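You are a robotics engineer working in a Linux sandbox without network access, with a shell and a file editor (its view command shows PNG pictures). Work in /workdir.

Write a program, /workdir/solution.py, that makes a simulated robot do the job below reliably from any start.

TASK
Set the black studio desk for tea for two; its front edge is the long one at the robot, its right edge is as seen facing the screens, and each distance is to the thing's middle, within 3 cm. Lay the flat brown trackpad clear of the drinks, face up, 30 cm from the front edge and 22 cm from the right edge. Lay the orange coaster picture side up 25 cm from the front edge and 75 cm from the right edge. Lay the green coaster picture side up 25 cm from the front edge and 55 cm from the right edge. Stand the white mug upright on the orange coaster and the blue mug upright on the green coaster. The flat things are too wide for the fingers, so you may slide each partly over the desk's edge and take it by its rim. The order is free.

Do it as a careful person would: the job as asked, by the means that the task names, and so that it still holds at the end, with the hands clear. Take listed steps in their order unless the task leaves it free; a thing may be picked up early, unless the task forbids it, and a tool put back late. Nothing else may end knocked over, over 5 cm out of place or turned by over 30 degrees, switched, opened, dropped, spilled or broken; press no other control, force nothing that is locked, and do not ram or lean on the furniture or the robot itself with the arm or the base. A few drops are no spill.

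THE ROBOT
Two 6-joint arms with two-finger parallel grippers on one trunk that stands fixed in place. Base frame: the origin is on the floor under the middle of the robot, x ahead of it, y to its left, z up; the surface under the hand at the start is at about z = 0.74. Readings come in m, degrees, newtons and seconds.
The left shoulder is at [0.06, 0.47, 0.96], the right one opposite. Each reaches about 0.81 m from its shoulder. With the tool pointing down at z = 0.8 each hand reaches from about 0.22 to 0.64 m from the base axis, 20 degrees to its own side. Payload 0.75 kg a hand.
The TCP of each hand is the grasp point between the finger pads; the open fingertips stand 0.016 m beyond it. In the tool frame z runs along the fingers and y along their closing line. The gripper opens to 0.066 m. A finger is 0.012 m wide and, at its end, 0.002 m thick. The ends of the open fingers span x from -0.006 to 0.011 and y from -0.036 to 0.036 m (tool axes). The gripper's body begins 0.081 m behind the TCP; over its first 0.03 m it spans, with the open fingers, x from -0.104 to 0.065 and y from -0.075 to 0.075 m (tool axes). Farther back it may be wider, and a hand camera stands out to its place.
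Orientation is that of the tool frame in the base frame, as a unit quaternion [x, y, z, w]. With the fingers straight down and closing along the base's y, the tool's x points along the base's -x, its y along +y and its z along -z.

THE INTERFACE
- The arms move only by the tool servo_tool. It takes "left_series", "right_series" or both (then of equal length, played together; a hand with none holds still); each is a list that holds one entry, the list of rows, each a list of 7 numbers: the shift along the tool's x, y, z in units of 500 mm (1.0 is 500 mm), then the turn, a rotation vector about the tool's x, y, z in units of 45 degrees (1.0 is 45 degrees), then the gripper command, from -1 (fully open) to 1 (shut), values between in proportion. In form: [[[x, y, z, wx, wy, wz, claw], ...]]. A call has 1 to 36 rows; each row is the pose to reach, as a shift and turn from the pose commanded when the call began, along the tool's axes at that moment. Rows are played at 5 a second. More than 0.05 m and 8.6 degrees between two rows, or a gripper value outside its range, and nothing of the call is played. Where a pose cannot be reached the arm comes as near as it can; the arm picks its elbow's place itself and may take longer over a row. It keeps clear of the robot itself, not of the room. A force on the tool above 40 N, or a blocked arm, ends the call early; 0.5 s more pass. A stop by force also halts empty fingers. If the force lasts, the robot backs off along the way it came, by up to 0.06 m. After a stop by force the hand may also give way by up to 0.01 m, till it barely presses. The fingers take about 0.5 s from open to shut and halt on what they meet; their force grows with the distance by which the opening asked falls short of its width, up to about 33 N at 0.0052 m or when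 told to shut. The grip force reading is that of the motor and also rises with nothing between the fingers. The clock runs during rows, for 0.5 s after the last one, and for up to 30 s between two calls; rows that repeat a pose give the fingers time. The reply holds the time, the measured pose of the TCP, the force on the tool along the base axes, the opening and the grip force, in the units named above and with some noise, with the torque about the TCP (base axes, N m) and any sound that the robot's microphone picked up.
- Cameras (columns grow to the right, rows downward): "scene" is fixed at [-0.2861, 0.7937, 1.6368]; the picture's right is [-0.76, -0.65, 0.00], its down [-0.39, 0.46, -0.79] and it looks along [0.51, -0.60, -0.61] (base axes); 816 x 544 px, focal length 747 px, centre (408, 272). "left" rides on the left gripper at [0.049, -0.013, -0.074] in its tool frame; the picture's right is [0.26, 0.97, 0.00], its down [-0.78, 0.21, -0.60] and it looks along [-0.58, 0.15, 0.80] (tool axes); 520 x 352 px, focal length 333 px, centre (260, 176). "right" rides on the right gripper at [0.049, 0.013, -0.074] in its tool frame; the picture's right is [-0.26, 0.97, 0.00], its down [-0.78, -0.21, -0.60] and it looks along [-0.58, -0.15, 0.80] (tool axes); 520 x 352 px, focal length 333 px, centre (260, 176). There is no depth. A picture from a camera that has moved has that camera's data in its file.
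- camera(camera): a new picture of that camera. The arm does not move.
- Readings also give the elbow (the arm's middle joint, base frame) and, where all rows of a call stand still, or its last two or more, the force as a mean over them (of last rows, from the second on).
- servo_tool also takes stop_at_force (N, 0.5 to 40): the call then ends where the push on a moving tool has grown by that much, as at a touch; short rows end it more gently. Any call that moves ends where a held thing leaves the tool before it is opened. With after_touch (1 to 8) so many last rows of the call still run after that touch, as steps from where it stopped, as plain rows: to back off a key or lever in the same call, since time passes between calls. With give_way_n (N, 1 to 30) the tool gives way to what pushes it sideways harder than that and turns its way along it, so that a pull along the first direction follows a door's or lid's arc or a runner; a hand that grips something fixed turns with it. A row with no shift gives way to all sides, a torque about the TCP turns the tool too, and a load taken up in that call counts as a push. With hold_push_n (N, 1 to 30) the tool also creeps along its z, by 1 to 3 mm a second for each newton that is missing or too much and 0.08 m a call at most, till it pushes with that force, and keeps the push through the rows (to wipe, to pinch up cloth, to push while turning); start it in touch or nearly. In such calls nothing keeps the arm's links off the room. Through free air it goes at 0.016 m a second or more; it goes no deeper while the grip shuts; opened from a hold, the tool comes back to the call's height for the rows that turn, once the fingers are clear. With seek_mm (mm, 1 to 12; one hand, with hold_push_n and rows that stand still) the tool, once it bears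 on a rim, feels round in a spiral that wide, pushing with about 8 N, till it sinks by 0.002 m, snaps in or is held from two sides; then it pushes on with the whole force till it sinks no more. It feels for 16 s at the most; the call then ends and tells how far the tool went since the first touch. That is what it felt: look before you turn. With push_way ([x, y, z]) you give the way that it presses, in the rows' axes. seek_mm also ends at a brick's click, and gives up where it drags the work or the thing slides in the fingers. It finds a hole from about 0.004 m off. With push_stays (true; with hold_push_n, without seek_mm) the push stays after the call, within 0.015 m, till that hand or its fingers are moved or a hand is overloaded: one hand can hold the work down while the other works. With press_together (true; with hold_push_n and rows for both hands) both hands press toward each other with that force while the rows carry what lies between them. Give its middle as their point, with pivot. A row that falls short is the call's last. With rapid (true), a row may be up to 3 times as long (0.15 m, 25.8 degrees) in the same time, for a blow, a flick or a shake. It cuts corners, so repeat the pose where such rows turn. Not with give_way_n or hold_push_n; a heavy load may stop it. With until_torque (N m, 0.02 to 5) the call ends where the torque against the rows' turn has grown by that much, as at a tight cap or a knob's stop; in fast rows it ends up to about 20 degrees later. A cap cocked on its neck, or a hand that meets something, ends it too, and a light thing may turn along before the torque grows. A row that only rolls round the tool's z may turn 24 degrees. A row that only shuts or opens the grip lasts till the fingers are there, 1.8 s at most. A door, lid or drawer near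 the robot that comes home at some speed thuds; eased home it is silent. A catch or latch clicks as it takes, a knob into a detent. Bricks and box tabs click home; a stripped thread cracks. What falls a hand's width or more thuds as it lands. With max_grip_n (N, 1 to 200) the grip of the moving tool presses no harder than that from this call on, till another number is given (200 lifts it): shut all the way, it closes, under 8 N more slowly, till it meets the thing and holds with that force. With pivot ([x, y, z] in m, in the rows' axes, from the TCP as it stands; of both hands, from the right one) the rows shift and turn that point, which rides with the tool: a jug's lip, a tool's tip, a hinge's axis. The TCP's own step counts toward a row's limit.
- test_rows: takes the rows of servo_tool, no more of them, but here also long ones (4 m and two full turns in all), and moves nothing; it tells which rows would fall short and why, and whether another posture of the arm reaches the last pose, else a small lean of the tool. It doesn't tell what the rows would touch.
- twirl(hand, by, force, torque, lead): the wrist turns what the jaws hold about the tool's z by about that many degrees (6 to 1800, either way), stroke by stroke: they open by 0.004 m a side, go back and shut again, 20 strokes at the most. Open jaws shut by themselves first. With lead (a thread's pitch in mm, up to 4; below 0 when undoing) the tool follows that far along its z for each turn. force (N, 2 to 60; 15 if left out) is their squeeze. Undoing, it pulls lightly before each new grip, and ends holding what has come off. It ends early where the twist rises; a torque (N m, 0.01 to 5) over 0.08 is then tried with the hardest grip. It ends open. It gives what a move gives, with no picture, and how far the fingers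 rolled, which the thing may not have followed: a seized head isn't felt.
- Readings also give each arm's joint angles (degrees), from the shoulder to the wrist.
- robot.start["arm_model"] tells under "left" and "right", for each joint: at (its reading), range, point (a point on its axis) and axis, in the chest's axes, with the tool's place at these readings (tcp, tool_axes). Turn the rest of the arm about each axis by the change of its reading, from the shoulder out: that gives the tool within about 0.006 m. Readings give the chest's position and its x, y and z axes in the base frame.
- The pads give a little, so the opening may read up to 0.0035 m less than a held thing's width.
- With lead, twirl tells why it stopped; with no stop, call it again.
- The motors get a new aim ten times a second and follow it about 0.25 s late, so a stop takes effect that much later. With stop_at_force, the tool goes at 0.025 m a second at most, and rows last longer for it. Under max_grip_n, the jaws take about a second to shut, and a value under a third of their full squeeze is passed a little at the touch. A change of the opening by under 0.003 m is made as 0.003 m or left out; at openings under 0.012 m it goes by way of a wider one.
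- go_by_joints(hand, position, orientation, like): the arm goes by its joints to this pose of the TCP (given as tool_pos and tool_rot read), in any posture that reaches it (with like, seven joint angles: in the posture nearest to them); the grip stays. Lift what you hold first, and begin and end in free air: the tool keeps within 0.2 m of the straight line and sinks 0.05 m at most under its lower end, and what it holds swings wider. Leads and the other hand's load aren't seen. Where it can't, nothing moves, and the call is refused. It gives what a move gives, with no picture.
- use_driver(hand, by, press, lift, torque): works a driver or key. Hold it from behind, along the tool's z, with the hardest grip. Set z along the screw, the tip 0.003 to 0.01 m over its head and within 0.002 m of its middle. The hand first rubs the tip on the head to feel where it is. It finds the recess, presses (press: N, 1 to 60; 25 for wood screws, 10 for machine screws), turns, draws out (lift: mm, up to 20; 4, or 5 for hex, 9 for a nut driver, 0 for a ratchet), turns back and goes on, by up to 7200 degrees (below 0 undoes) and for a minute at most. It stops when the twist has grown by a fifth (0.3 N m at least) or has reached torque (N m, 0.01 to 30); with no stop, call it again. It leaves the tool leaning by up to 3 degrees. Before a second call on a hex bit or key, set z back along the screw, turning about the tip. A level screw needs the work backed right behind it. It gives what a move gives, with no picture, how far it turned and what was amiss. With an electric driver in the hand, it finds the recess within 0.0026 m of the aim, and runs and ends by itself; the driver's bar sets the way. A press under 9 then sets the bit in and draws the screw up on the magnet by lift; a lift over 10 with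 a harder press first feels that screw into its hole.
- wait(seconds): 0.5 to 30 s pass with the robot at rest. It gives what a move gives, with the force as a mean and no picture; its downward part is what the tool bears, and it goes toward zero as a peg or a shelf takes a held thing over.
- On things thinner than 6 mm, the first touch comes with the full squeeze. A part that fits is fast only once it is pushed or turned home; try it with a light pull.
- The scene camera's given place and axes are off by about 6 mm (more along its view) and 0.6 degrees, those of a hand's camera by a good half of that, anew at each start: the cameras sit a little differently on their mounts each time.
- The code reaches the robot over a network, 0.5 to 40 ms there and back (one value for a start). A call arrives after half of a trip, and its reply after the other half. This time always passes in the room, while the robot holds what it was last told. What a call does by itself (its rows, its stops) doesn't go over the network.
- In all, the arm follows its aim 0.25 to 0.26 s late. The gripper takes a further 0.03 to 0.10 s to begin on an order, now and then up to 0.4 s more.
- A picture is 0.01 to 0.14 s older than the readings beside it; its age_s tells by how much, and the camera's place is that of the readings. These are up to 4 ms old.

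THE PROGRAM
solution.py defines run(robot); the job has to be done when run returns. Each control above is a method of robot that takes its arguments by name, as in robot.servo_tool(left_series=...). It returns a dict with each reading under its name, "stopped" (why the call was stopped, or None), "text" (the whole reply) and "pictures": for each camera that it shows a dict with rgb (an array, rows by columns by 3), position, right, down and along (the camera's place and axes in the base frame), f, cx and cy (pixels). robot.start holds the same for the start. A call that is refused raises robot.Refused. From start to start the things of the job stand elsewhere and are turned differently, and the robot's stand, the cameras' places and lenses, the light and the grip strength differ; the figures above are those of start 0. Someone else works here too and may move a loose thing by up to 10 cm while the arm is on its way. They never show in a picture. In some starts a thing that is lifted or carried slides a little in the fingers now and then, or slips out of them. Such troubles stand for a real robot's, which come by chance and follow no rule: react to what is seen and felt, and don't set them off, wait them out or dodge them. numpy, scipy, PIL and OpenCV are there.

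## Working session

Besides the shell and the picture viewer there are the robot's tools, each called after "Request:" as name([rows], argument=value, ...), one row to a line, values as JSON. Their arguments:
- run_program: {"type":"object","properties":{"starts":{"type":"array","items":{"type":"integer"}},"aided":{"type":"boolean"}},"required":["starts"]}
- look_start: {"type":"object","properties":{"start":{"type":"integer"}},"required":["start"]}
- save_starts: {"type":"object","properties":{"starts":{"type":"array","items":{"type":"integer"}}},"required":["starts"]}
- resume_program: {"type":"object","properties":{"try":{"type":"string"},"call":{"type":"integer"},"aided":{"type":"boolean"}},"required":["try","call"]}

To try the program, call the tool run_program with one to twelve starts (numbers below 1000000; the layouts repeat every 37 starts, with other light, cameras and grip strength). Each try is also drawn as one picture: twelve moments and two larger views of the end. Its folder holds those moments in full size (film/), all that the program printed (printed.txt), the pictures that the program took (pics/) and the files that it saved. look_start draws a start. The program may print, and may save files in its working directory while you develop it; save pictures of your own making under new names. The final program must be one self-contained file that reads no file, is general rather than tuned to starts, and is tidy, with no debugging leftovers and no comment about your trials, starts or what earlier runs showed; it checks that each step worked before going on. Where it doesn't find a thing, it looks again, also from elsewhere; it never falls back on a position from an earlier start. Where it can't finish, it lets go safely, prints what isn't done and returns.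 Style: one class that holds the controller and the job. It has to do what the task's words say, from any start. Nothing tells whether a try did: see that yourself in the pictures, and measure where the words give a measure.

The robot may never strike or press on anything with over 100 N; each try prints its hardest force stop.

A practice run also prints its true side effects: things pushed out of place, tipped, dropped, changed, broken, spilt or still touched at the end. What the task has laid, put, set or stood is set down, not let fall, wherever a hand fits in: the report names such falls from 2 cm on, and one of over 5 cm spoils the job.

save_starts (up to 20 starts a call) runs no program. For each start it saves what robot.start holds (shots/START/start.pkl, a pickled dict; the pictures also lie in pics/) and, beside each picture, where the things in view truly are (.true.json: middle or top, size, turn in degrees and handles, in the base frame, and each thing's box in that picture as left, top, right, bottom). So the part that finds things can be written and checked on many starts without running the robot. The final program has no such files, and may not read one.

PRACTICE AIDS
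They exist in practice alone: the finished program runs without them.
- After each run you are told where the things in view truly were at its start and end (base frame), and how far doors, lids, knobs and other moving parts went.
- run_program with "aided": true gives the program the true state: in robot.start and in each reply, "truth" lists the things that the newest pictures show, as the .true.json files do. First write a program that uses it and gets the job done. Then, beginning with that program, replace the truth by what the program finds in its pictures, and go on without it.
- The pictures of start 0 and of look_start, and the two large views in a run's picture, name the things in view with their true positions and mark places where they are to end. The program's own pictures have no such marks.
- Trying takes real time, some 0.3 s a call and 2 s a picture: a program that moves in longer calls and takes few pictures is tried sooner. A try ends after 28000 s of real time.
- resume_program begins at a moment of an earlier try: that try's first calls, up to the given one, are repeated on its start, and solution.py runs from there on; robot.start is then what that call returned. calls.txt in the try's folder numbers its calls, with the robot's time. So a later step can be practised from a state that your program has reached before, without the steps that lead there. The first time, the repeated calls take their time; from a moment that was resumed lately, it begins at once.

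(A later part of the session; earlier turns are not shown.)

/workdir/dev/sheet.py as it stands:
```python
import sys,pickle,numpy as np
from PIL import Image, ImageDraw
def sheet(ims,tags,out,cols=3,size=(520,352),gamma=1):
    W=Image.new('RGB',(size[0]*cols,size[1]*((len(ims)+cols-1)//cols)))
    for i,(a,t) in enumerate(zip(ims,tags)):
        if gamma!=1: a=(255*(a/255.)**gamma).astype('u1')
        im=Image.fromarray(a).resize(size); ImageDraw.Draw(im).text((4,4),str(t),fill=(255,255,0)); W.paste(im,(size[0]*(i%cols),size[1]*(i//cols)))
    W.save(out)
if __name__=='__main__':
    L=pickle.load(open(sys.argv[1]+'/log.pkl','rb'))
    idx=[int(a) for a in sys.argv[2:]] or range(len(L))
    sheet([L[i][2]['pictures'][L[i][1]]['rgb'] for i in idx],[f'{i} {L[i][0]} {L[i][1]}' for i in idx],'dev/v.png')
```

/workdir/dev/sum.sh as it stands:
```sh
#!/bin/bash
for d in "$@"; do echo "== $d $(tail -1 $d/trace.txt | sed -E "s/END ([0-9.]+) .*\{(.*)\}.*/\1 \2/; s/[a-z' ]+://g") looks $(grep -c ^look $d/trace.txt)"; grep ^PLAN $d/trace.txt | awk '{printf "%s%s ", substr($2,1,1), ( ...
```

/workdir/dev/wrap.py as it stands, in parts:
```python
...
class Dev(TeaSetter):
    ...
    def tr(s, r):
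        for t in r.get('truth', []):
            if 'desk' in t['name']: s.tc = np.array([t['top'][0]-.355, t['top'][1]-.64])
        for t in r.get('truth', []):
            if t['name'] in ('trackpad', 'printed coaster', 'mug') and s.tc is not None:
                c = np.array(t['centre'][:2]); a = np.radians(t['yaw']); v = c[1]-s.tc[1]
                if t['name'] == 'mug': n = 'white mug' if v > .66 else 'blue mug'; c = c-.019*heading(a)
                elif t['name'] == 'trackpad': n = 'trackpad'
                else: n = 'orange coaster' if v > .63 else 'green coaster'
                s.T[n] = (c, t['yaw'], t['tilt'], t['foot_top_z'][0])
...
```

```bash
cd /workdir; sed -i "s/if 'desk' in t\['name'\]:/if t['name'] == 'studio desk top':/" dev/wrap.py; dev/sum.sh runs/010_*; awk '/^PLAN blue/{n++} n>=1' runs/010_start1/trace.txt | cut -c1-170 | head -50
```

```text
== runs/010_start1 343.7 1, 1, 1, 1, 1 looks 72
oL gR wL bR bR tR 
   mv r  [ 565 -181  878   23   25] lack [ -9  12 -20] F [-6 -3  0] w 0.0 q [79 -2 40 15] [ 566 -164] (88.0, 41, 0.707) stopped in row 1 (right hand): the held thing left the tool; the commanded pose is now the measured 
== runs/010_start35 345.8 2, 1, 1, 1, 0 looks 26
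oL gL wL tR tR 
== runs/010_start40 322.2 2, 1, 1, 1, 3 looks 41
oL gL wL wL bR bR bR bR bR bL tR tR 
== runs/010_start47 118.1 0, 1, 2, 0, 0 looks 16
oL gL gL wL 
PLAN blue mug right yaw 23 leans (25, 25) off [ 14.5 -33.5] cost 2.2 from [ 552.7 -189.6] to [496.5   0.1] corner [ 248. -554.] true [ 250. -550.] handle [ 90. 100.]
   mv r  [ 572 -221  888   24   25] lack [-2 -1 17] F [21 11 -1] w 0.066 q [81  2 41  8] [ 554 -184] (98.0, 0, 0.74) 
   mv r  [ 570 -221  883   24   25] lack [ 0 -1 -1] F [18  8 -2] w 0.066 q [83  2 40  8] [ 554 -184] (98.0, 0, 0.74) 
look 17 t142 r [ 570 -221  883   24   25]
   mv r  [ 567 -223  901   24   25] lack [3 2 9] F [ 0  1 -9] w 0.066 q [82  2 43  8] [ 554 -184] (98.0, 0, 0.74) 
look 18 t145 r [ 484 -185  961   15   -5] | blu t 63/64 c0.7 s0 [-2 -6]
PLAN blue mug right yaw 23 leans (25, 25) off [ 14.5 -33.5] cost 2.2 from [ 551.8 -189.8] to [496.1  -0. ] corner [ 248. -554.] true [ 250. -550.] handle [ 90. 100.]
   mv r  [ 568 -217  888   24   25] lack [ 2 -5 17] F [20 11 -2] w 0.066 q [82  1 42  9] [ 554 -184] (98.0, 0, 0.74) 
   mv r  [ 569 -220  885   24   25] lack [ 0 -2 -3] F [16 10  0] w 0.066 q [82  2 40  8] [ 554 -184] (98.0, 0, 0.74) 
look 19 t149 r [ 569 -221  884   24   25] | blu t 14/14 c0.0 s0 [-1 -6]
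   mv r {'opening': 0.043} [ 569 -222  883   24   25] lack None F [12  6 -2] w 0.043 q [83  2 40  8] [ 554 -184] (98.0, 0, 0.74) 
   mv r  [ 571 -220  846   23   25] lack [ -1  -2 -18] F [5 2 5] w 0.043 q [86  2 32  8] [ 554 -184] (98.0, 0, 0.74) 
   mv r  [ 571 -220  829   24   25] lack [-1 -3 -1] F [4 3 6] w 0.043 q [87  2 29  8] [ 554 -184] (98.0, 0, 0.74) 
   mv r {'opening': 0} [ 571 -221  829   24   25] lack None F [2 1 8] w 0.0058 q [87  2 29  7] [ 553 -182] (96.0, 0, 0.74) 
   mv r  [ 564 -224  829   24   25] lack [ 7  3 28] F [  3   1 -10] w 0.0055 q [87  2 33  8] [ 547 -185] (93.0, 0, 0.74) 
   mv r  [ 569 -221  849   24   25] lack [2 1 9] F [ -3  -2 -13] w 0.0055 q [83  2 38  8] [ 552 -183] (94.0, 2, 0.756) 
   mv r  [ 570 -221  858   24   25] lack [1 0 0] F [ -2  -2 -12] w 0.0055 q [82  2 39  8] [ 553 -182] (94.0, 2, 0.765) 
   mv r  [ 566 -204  864   24   25] lack [ 0  0 -6] F [ -8  -5 -10] w 0.0055 q [81  0 40 11] [ 550 -165] (94.0, 2, 0.77) 
   mv r  [ 565 -183  874   23   25] lack [ -4  -3 -16] F [-16 -11  13] w 0.0053 q [80 -2 40 14] [ 569 -171] (89.0, 32, 0.713) 
   mv r  [ 565 -181  878   23   25] lack [ -9  12 -20] F [-6 -3  0] w 0.0 q [79 -2 40 15] [ 566 -164] (88.0, 41, 0.707) stopped in row 1 (right hand): the held thing left
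   mv r  [ 561 -184  891   23   25] lack [ 3  3 19] F [-2 -3 -9] w 0.0 q [78 -2 44 15] [ 566 -164] (88.0, 41, 0.707) 
   mv r  [ 566 -181  910   23   25] lack [-1  0  0] F [-3 -1 -9] w 0.0 q [74 -2 48 15] [ 566 -164] (88.0, 41, 0.707) 
   mv r {'opening': 0.066} [ 566 -180  912   23   25] lack None F [ 6  2 -6] w 0.0658 q [74 -2 48 15] [ 566 -164] (88.0, 41, 0.707) 
look 20 t167 r [ 443 -128  939    3    5] | (blu 19/53 c0.8 s0 ) | gre t 19/19 c0.6 s0 [-1 -7]
look 21 t170 r [ 481 -181  961   48   -5] | gre t 17/17 c0.2 s0 [-1 -7]
look 22 t173 r [ 528 -253  925   94    5] | (blu 19/57 c0.7 s0 ) | gre t 45/48 c0.6 s0 [ 0 -7] | tra t 16/16 c0.7 s0 [-4 -6]
look 23 t178 r [ 488 -175  952   -5    5]
look 24 t180 r [427 -50 938   7  15] | gre t 39/39 c0.6 s0 [ 0 -7]
look 25 t182 r [ 381 -180  932    3   -5] | tra t 38/38 c0.9 s0 [-4 -6]
look 26 t184 r [371 -84 948  31  -5] | gre t 64/64 c0.6 s0 [-1 -7] | tra t 17/18 c0.8 s0 [-4 -6]
look 27 t188 r [ 533 -327  941   -4   -5]
look 28 t190 r [ 381 -338  932    0   -5] | tra t 24/24 c0.9 s0 [-3 -6]
look 29 t195 l [428  68 937  -5  15] | whi t 39/40 c0.9 s0 [ 1 -6] | gre t 33/33 c0.6 s0 [-2 -5] | ora t 34/36 c0.7 s0 [ 0 -5]
look 30 t200 r [ 236 -173  945  -14   -5] | tra t 53/53 c0.9 s0 [-4 -4]
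look 31 t205 l [377  82 942 -14  -5] | whi t 16/18 c0.7 s0 [ 2 -6] | gre t 34/42 c0.6 s1 [-1 -6] | ora t 24/24 c0.7 s0 [ 0 -5]
look 32 t211 r [239 -15 943 -16  -5] | gre t 40/40 c0.6 s0 [-2 -6] | tra t 18/18 c0.8 s0 [-3 -5]
look 33 t214 r [ 230 -324  937   -7   -5] | tra t 34/34 c0.9 s0 [-2 -5]
look 34 t218 l [239  36 937  18  -5] | whi t 26/26 c0.8 s0 [ 1 -5] | gre t 23/27 c0.7 s0 [-1 -7] | ora t 39/39 c0.9 s0 [-1 -5]
look 35 t222 l [532 280 939 -53  -5] | whi t 34/37 c0.7 s0 [ 1 -6] | ora t 35/35 c0.9 s0 [-1 -4]
look 36 t224 l [342 274 934 -30   5] | whi t 63/64 c0.8 s0 [ 1 -6] | ora t 42/42 c0.8 s0 [-1 -4]
look 37 t228 l [238 191 949  17  -5] | whi t 49/49 c1.0 s0 [ 1 -6] | ora t 30/30 c0.8 s0 [-2 -4]
look 38 t231 l [526 347 939   6  -5]
look 39 t233 l [380 355 933   3  -5]
look 40 t235 l [238 339 941  11  -5]
look 41 t238 l [524 499 942   7  -5]
look 42 t240 l [378 514 933  -6  -5]
look 43 t242 l [236 490 943  15  -5]
look 44 t246 r [ 279 -252  943    2   -5] | tra t 64/64 c0.9 s0 [-2 -5]
PLAN trackpad right yaw 84 leans (0, 0) off [-0. -0.] cost 0.5 from [ 369.8 -274.8] to [ 546. -336.] corner [ 246. -556.] true [ 250. -550.]
   mv r  [ 370 -269  906   84    0] lack [ 0 -3 -1] F [-13  -7  -1] w 0.0658 q [111   3  58 -46] [ 372 -270] (-93.0, 0, 0.74) 
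```

```bash
cd /workdir; grep -E "^look|PLAN" runs/010_start35/trace.txt | tail -14 | cut -c1-190
```

```text
look 14 t94 l [620 464 884 -56  10] | whi t 28/28 c0.8 s0 [6 6]
look 15 t132 l [493 217 960   6  -5] | whi t 63/64 c0.9 s0 [7 5] | ora t 37/38 c0.7 s0 [6 3]
look 16 t166 r [ 282 -163  941   -3   -5] | blu t 15/15 c0.8 s0 [9 6] | tra t 61/62 c0.8 s0 [7 6]
PLAN trackpad right yaw 1 leans (0, 15) off [-0. -0.] cost 0.7 from [ 368.5 -194.2] to [ 606. -272.] corner [ 306. -492.] true [ 300. -500.]
look 17 t199 r [ 376 -192  795    1    0] | tra t 23/23 c0.8 s0 [9 6]
look 18 t221 r [ 522 -274  944   20   -5] | tra t 55/55 c0.9 s0 [10  7]
PLAN trackpad right yaw 4 leans (20, 15) off [-0. -0.] cost 1.0 from [ 616.7 -279.2] to [ 608. -272.] corner [ 308. -492.] true [ 300. -500.]
look 19 t254 r [ 622 -278  795    4   20] | tra t 20/20 c0.9 s1 [11  7]
look 20 t269 r [ 519 -246  948    5   -5] | tra t 64/64 c0.9 s0 [10  5]
look 21 t300 r [ 516 -243  943    6   -5] | tra t 61/61 c0.9 s1 [10  5]
look 22 t302 r [ 497 -101  950   18   15] | blu t 46/64 c0.8 s0 [10  6] | gre t 18/18 c0.6 s0 [9 5] | tra t 35/35 c0.9 s0 [10  5]
look 23 t308 l [407  86 944 -25   5] | blu t 55/64 c0.8 s0 [10  6] | whi t 16/16 c1.0 s0 [7 5] | gre t 64/64 c0.7 s0 [8 6] | ora t 23/23 c0.7 s0 [5 2]
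look 24 t311 l [469 207 936   6  -5] | whi t 64/64 c0.8 s0 [6 6] | gre t 15/17 c0.6 s0 [9 7] | ora t 38/39 c0.8 s0 [5 3]
look 25 t312 l [491 217 946   6  -5] | whi t 62/64 c0.8 s0 [7 6] | ora t 36/39 c0.7 s0 [5 3]
```

```bash
cd /workdir; for r in 010_start40 010_start47; do awk '/^PLAN/{p=($2!="blue" && $2!="white")} p' runs/$r/trace.txt | grep -E "PLAN|push|lack None" | grep -v opening | cut -c1-135; done | head -60; awk '/^PLAN/{p=($2=="blue" || $2=="white")} /^PLAN|^look/&&p' runs/010_start40/trace.txt | cut -c1-170
```

```text
PLAN orange coaster left yaw -37 leans (0, 10) off [-0.  0.] cost 0.1 from [374.8 162.4] to [548. 200.] corner [ 298. -550.] true [ 300
   mv l {'push': 8} [380 159 761 -37   0] lack None F [-2  4 12] w 0.0329 q [97 -2 46  5] [377 159] (-77.0, 0, 0.74) 
   mv l {'push': 8} [554 187 762 -37  10] lack [4 6 1] F [-19   7  12] w 0.0333 q [ 69   1  50 -12] [553 187] (-77.0, 0, 0.74) 
   mv l {'push': 8} [558 192 762 -37  10] lack [-1  2  0] F [-20   7  13] w 0.0333 q [ 68   1  50 -13] [558 191] (-77.0, 0, 0.74) 
   mv l  [570 193 799 -36  17] lack None F [ 20 -10  -6] w 0.0329 q [ 69   1  50 -13] [560 195] (-77.0, 0, 0.74) 
PLAN green coaster left yaw -50 leans (10, 35) off [-13.   15.2] cost 2.1 from [383.3   4.4] to [548.   0.] corner [ 298. -550.] true [
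   mv l {'push': 8} [377  10 762 -50  10] lack None F [-6  8 13] w 0.0329 q [73 -3 47  4] [386   0] (35.0, 0, 0.74) 
   mv l {'push': 8} [535  10 762 -50  35] lack [2 2 1] F [-15  11  13] w 0.0333 q [ 62   8  25 -18] [549  -6] (35.0, 0, 0.74) 
   mv l  [546   6 804 -49  42] lack None F [ 17 -14  -8] w 0.0329 q [ 63   8  25 -17] [550  -6] (35.0, 0, 0.74) 
PLAN trackpad right yaw 8 leans (0, 20) off [-0. -0.] cost 0.6 from [ 397.4 -262.1] to [ 596. -330.] corner [ 296. -550.] true [ 300. -
   mv r {'push': 11} [ 401 -262  762    8    0] lack None F [-13  -7  12] w 0.0333 q [110  -1  39  26] [ 403 -263] (-93.0, 0, 0.74) 
   mv r {'push': 11} [ 602 -324  763    8   20] lack [-1 -5  2] F [-17  -3  14] w 0.0329 q [84 -5 30 13] [ 610 -322] (-92.0, 0, 0.74) 
   mv r {'push': 11} [ 604 -326  763    8   20] lack [-3 -3  0] F [-2  3 13] w 0.0326 q [84 -4 30 12] [ 612 -323] (-92.0, 0, 0.74) 
   mv r {'push': 11} [ 605 -326  763    8   20] lack [-4 -3  0] F [11  8 12] w 0.0322 q [85 -4 29 12] [ 613 -323] (-92.0, 0, 0.74) 
   mv r {'push': 11} [ 604 -327  763    8   20] lack [-4 -3  0] F [15  9 12] w 0.0322 q [86 -4 27 11] [ 613 -323] (-92.0, 0, 0.74) 
   mv r  [ 609 -335  795    8   27] lack None F [13  4 -8] w 0.0329 q [87 -4 27 11] [ 610 -331] (-92.0, 0, 0.74) 
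PLAN trackpad right yaw -0 leans (10, 5) off [-19.4  -5. ] cost 0.8 from [ 607.9 -329.3] to [ 596. -330.] corner [ 296. -550.] true [ 3
   mv r {'push': 13} [ 601 -335  763   -1   10] lack None F [-11  -2  17] w 0.0329 q [74 -4 47 20] [ 613 -331] (-92.0, 0, 0.74) 
   mv r {'push': 13} [ 596 -335  763   -1    5] lack [-5  1 -1] F [-12  -3  14] w 0.0329 q [72 -3 51 18] [ 608 -332] (-92.0, 0, 0.74) 
   mv r {'push': 13} [ 596 -335  763   -1    5] lack [-5  1  0] F [18  3 16] w 0.0329 q [72 -3 51 18] [ 608 -332] (-92.0, 0, 0.74) 
   mv r {'push': 13} [ 593 -336  763   -1    5] lack [-2  1  0] F [23  4 14] w 0.0329 q [74 -3 49 18] [ 605 -332] (-92.0, 0, 0.74) 
   mv r  [ 593 -334  791   -1   12] lack None F [21  5 -6] w 0.0329 q [75 -2 50 19] [ 602 -333] (-92.0, 0, 0.74) 
PLAN orange coaster left yaw -37 leans (0, 0) off [-0.  0.] cost 0.0 from [307.8 201.3] to [498. 244.] corner [ 248. -506.] true [ 250.
   mv l {'push': 8} [310 201 762 -37   0] lack None F [-6  4 13] w 0.0331 q [116  -3  35  10] [316 201] (97.0, 0, 0.74) 
   mv l {'push': 8} [500 238 763 -37   0] lack [0 5 0] F [-17   6  13] w 0.0331 q [ 82  -2  52 -10] [506 237] (97.0, 0, 0.74) 
   mv l {'push': 8} [501 240 763 -37   0] lack [-1  4  0] F [ 4 -9 12] w 0.0328 q [ 82  -2  52 -11] [507 238] (97.0, 0, 0.74) 
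   mv l  [514 242 800 -37   7] lack None F [16 -9 -5] w 0.0331 q [ 83  -2  52 -11] [508 242] (97.0, 0, 0.74) 
PLAN green coaster left yaw -52 leans (0, 25) off [-0.  0.] cost 0.7 from [320.3  30.9] to [496.  46.] corner [ 246. -504.] true [ 250.
   mv l {'push': 8} [324  29 763 -52   0] lack None F [-5  8 12] w 0.0328 q [74 -3 57  8] [327  28] (-25.0, 0, 0.74) 
   mv l {'push': 8} [497  39 765 -52  25] lack [4 5 1] F [-13  10  12] w 0.0331 q [ 69   4  33 -13] [504  30] (-25.0, 0, 0.74) 
   mv l {'push': 8} [501  41 765 -52  25] lack [0 3 0] F [-11   6  12] w 0.0331 q [ 68   4  33 -14] [508  32] (-25.0, 0, 0.74) 
   mv l  [514  39 808 -52  32] lack None F [ 17 -17  -6] w 0.0331 q [ 69   4  32 -14] [511  34] (-25.0, 0, 0.74) 
PLAN green coaster left yaw -44 leans (20, 20) off [-14.3  14. ] cost 1.5 from [503.5  37. ] to [496.  46.] corner [ 246. -504.] true [
   mv l {'push': 10} [497  45 764 -44  20] lack None F [-10  10  12] w 0.0331 q [65 -3 39  0] [514  32] (-25.0, 0, 0.74) 
   mv l {'push': 10} [493  50 764 -44  20] lack [-5  6  0] F [ 12 -14  12] w 0.0331 q [69 -3 36  0] [510  36] (-25.0, 0, 0.74) 
   mv l {'push': 10} [490  54 764 -44  20] lack [-2  2  0] F [ 15 -17  11] w 0.0331 q [72 -3 34  0] [508  39] (-25.0, 0, 0.74) 
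   mv l  [492  54 795 -44  27] lack None F [ 14 -16  -7] w 0.0331 q [73 -3 34  0] [505  42] (-25.0, 0, 0.74) 
PLAN white mug left yaw -29 leans (10, 10) off [17.8 31.9] cost 0.6 from [555.5 474.4] to [557.5 195.8] corner [ 298. -550.] true [ 300. -550.] handle [120. 130.]
look 14 t90 l [581 504 885 -29  10]
look 15 t95 l [495 453 945   0  -5] | whi t 63/64 c0.8 s0 [-2 -1]
PLAN white mug left yaw -29 leans (10, 10) off [17.8 31.9] cost 0.6 from [555.7 474.1] to [557.7 195.7] corner [ 298. -550.] true [ 300. -550.] handle [120. 130.]
look 16 t99 l [580 504 885 -29  10]
look 17 t133 l [491 204 944 -29  -5] | whi t 60/64 c0.8 s0 [-1  1] | ora t 33/39 c0.6 s0 [-2  1]
look 18 t139 r [ 455 -115  942    4    5] | blu t 59/64 c1.0 s1 [-2  2] | gre t 32/32 c0.5 s0 [-3  2] | tra t 16/16 c0.7 s0 [-3  2]
PLAN blue mug right yaw 39 leans (35, 35) off [ 22.9 -28.4] cost 5.6 from [ 559.1 -132.8] to [547.1  -3.9] corner [ 298. -550.] true [ 300. -550.] handle [170. 180.]
look 19 t144 r [ 586 -158  891   39   35]
look 20 t149 r [ 461 -115  962    4    5] | blu t 60/64 c1.0 s0 [-2  3] | gre t 25/32 c0.5 s0 [-3  2]
PLAN blue mug right yaw 39 leans (35, 35) off [ 22.9 -28.4] cost 5.6 from [ 558.4 -132.7] to [546.7  -4.2] corner [ 298. -548.] true [ 300. -550.] handle [170. 180.]
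look 21 t153 r [ 585 -159  887   39   35]
look 22 t182 r [412 -43 949  29  15] | blu t 59/64 c0.9 s0 [-3  1] | gre t 35/42 c0.5 s0 [-5  0]
PLAN blue mug right yaw 29 leans (40, 40) off [ 17.5 -32. ] cost 4.6 from [556.3   0.3] to [545.7  -4.9] corner [ 296. -548.] true [ 300. -550.] handle [170.]
look 23 t186 r [578 -29 895  29  40]
look 24 t188 r [418 -41 924  28  15] | blu t 58/64 c0.8 s0 [-3  1] | gre t 34/42 c0.5 s0 [-6  0]
PLAN blue mug right yaw 29 leans (40, 40) off [ 17.5 -32. ] cost 4.6 from [556.1   0. ] to [545.3  -5.2] corner [ 296. -548.] true [ 300. -550.] handle [170.]
look 25 t191 r [577 -28 899  29  40]
look 26 t216 r [411 -41 945  29  15] | blu t 57/64 c0.8 s0 [0 3] | gre t 37/41 c0.4 s0 [-2  0]
PLAN blue mug right yaw 29 leans (40, 40) off [ 17.6 -32. ] cost 4.9 from [557.    9.4] to [544.1  -6.5] corner [ 296. -550.] true [ 300. -550.] handle [160. 170.]
look 27 t219 r [579 -19 899  29  40]
look 28 t221 r [416 -32 920  29  15] | blu t 57/64 c0.8 s0 [-1  2] | gre t 39/42 c0.4 s0 [-3  0]
PLAN blue mug left yaw -59 leans (40, 40) off [-31.2 -18.9] cost 4.7 from [556.5   8.7] to [543.4  -7.1] corner [ 296. -550.] true [ 300. -550.] handle [160.]
look 29 t230 l [528 -12 894 -59  40] | blu t 14/14 c0.0 s0 [-1  2]
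look 30 t257 l [400  38 942 -30  15] | blu t 59/64 c1.0 s0 [-3  1] | whi t 21/21 c1.0 s0 [-2  0] | gre t 42/42 c0.7 s0 [-3  2] | ora t 29/29 c0.8 s0 [-3 -1]
look 31 t262 r [ 305 -235  940    2   -5] | tra t 60/60 c0.9 s1 [-4  2]
```

```bash
cd /workdir; awk '/^look 21/{n=1} /^look 22/{n=0} /^look 25/{n=1} /^look 26/{n=0} n' runs/010_start40/trace.txt | cut -c1-130;  python3 dev/rp.py 010_start40,14w,19b,23b,29b 010_start1,17b 010_start35,14w
```

```text
look 21 t153 r [ 585 -159  887   39   35]
   mv r {'opening': 0.043} [ 585 -160  886   39   35] lack None F [0 1 5] w 0.0429 q [ 80  11  30 -16] [ 561 -135] (173.0, 0, 0.74
   mv r  [ 586 -159  832   39   35] lack [-2  0 -2] F [4 2 5] w 0.0429 q [ 82  14  23 -20] [ 561 -135] (173.0, 0, 0.74) 
   mv r {'opening': 0} [ 586 -158  831   39   35] lack None F [-4 -1  5] w 0.0052 q [ 82  14  23 -20] [ 565 -133] (168.0, 0, 0.74)
   mv r  [ 580 -162  832   39   35] lack [ 6  4 28] F [ 0 -1 -9] w 0.0052 q [ 82  12  26 -18] [ 559 -138] (167.0, 0, 0.74) 
   mv r  [ 584 -160  850   39   35] lack [ 2  2 10] F [ -2  -2 -12] w 0.0052 q [ 78  10  31 -16] [ 562 -137] (168.0, 1, 0.757) 
   mv r  [ 586 -159  859   39   35] lack [0 1 1] F [ -1  -1 -13] w 0.0052 q [ 77  10  33 -16] [ 564 -136] (168.0, 1, 0.766) 
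   mv r  [ 586 -142  874   39   35] lack [ -2   0 -14] F [-10  -6  -8] w 0.0052 q [ 74   7  34 -12] [ 566 -118] (168.0, 1, 0.779) 
   mv r  [ 583 -125  873   39   35] lack [  0  -1 -13] F [-18 -12   0] w 0.0052 q [73  6 33 -9] [ 563 -101] (168.0, 2, 0.778) 
   mv r  [ 582 -110  860   39   35] lack [0 0 0] F [-18 -12   0] w 0.0052 q [71  4 33 -6] [562 -85] (168.0, 2, 0.765) 
   mv r  [580 -95 861  39  35] lack [-1  1 -1] F [-19 -14  -2] w 0.0052 q [69  2 33 -4] [561 -70] (168.0, 2, 0.766) 
   mv r  [578 -76 859  39  35] lack [ 0 -1  1] F [-20 -15  -1] w 0.0052 q [65  1 34 -1] [559 -52] (168.0, 2, 0.764) 
   mv r  [577 -63 859  39  35] lack [0 1 1] F [-21 -18  -2] w 0.0052 q [62  0 36  1] [558 -38] (168.0, 2, 0.764) 
   mv r  [577 -45 860  39  35] lack [-2  0  0] F [-21 -20  -3] w 0.0052 q [57 -2 39  3] [558 -21] (168.0, 2, 0.765) 
   mv r  [574 -28 860  39  35] lack [ 0 -1  0] F [-22 -20  -4] w 0.0052 q [52 -3 41  5] [555  -4] (168.0, 2, 0.765) 
   mv r  [575 -28 854  39  35] lack [-1 -2 -4] F [-2 -2  3] w 0.0052 q [52 -3 40  5] [556  -3] (168.0, 2, 0.759) 
   mv r  [573 -29 847  39  35] lack [1 0 2] F [7 7 2] w 0.0052 q [54 -3 39  5] [555  -4] (168.0, 2, 0.752) 
   mv r {'push': 4} [576 -28 838  39  35] lack None F [4 3 8] w 0.0052 q [54 -4 37  6] [557  -2] (168.0, 2, 0.744) 
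   mv r {'push': 4} [576 -28 838  39  35] lack None F [0 1 7] w 0.0052 q [54 -4 36  6] [557  -2] (168.0, 2, 0.744) 
   mv r {'opening': 0.043} [577 -28 838  39  35] lack None F [3 2 2] w 0.0429 q [54 -4 36  6] [560  -1] (168.0, 0, 0.746) 
   mv r  [581 -23 890  39  42] lack None F [10  9 -5] w 0.0429 q [55 -4 36  6] [560  -1] (168.0, 0, 0.746) 
   mv r  [579 -24 906  39  42] lack [1 2 4] F [-3 -2 -8] w 0.0429 q [54 -4 38  6] [560  -1] (168.0, 0, 0.746) 
   mv r {'opening': 0.066} [579 -24 910  39  42] lack None F [ 6  4 -7] w 0.0659 q [53 -4 39  6] [560  -1] (168.0, 0, 0.746) 
look 25 t191 r [577 -28 899  29  40]
   mv r {'opening': 0.043} [577 -29 898  29  40] lack None F [5 6 6] w 0.0429 q [ 57 -16  36  26] [560  -1] (168.0, 0, 0.746) 
   mv r  [577 -32 843  28  40] lack [-1  1 -3] F [5 6 6] w 0.0429 q [ 61 -20  29  30] [560  -1] (168.0, 0, 0.746) 
   mv r {'opening': 0} [577 -32 841  28  40] lack None F [-8 -8  3] w 0.0052 q [ 61 -20  29  30] [561   1] (164.0, 1, 0.745) 
   mv r  [573 -37 841  28  40] lack [ 4  4 29] F [-4 -3 -8] w 0.0052 q [ 60 -18  32  27] [556  -3] (164.0, 2, 0.745) 
   mv r  [576 -33 863  29  40] lack [1 1 7] F [ -6  -6 -10] w 0.0052 q [ 56 -16  38  25] [559   0] (164.0, 2, 0.766) 
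   mv r  [577 -33 867  29  40] lack [0 1 3] F [ -5  -4 -11] w 0.0052 q [ 55 -15  39  24] [559   0] (164.0, 2, 0.77) 
   mv r  [567 -34 872  29  40] lack [-2 -1 -2] F [24 22 -7] w 0.0052 q [ 59 -16  37  26] [550  -2] (164.0, 2, 0.775) 
   mv r  [564 -37 858  29  40] lack [ 1  1 -4] F [21 20 -6] w 0.0052 q [ 62 -18  34  28] [546  -5] (164.0, 2, 0.761) 
   mv r  [563 -37 858  29  40] lack [ 2  1 -4] F [ 2  0 -6] w 0.0052 q [ 62 -18  34  28] [546  -4] (164.0, 2, 0.762) 
   mv r  [565 -35 862  29  40] lack [ 0 -1 -8] F [-10 -10  -4] w 0.0052 q [ 62 -18  34  28] [548  -2] (164.0, 2, 0.766) 
   mv r {'push': 4} [570 -31 844  29  40] lack None F [3 4 3] w 0.0052 q [ 62 -21  30  31] [554   3] (164.0, 2, 0.748) 
   mv r {'push': 4} [571 -30 841  28  40] lack None F [3 3 7] w 0.0052 q [ 63 -22  28  32] [556   4] (164.0, 2, 0.745) 
   mv r {'push': 4} [571 -30 841  28  40] lack None F [2 1 7] w 0.0052 q [ 63 -22  28  32] [556   4] (164.0, 3, 0.745) 
   mv r {'opening': 0.043} [571 -30 841  28  40] lack None F [4 3 2] w 0.0429 q [ 63 -22  28  32] [557   7] (164.0, 0, 0.746) 
   mv r  [576 -26 893  29  47] lack None F [13 13 -6] w 0.0429 q [ 63 -22  28  32] [557   7] (164.0, 0, 0.746) 
   mv r {'opening': 0.066} [575 -26 893  29  47] lack None F [18 20 -4] w 0.0659 q [ 63 -21  28  32] [557   7] (164.0, 0, 0.746) 
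start40 14 white mug None [0.1, nan, nan, nan] z-1 10/10 c0.00
start40 19 blue mug None [0.0, nan, nan, nan] z-1 11/11 c0.00
start40 23 blue mug None [0.0, nan, nan, nan] z-2 10/10 c0.00
start40 29 blue mug there [0.0, nan, nan, nan] z1 14/14 c0.00
start1 17 blue mug None [0.1, nan, nan, 0.6] z5 13/13 c0.00
start35 14 white mug there [-0.2, 0.0, nan, 0.2] z0 28/28 c0.80
```

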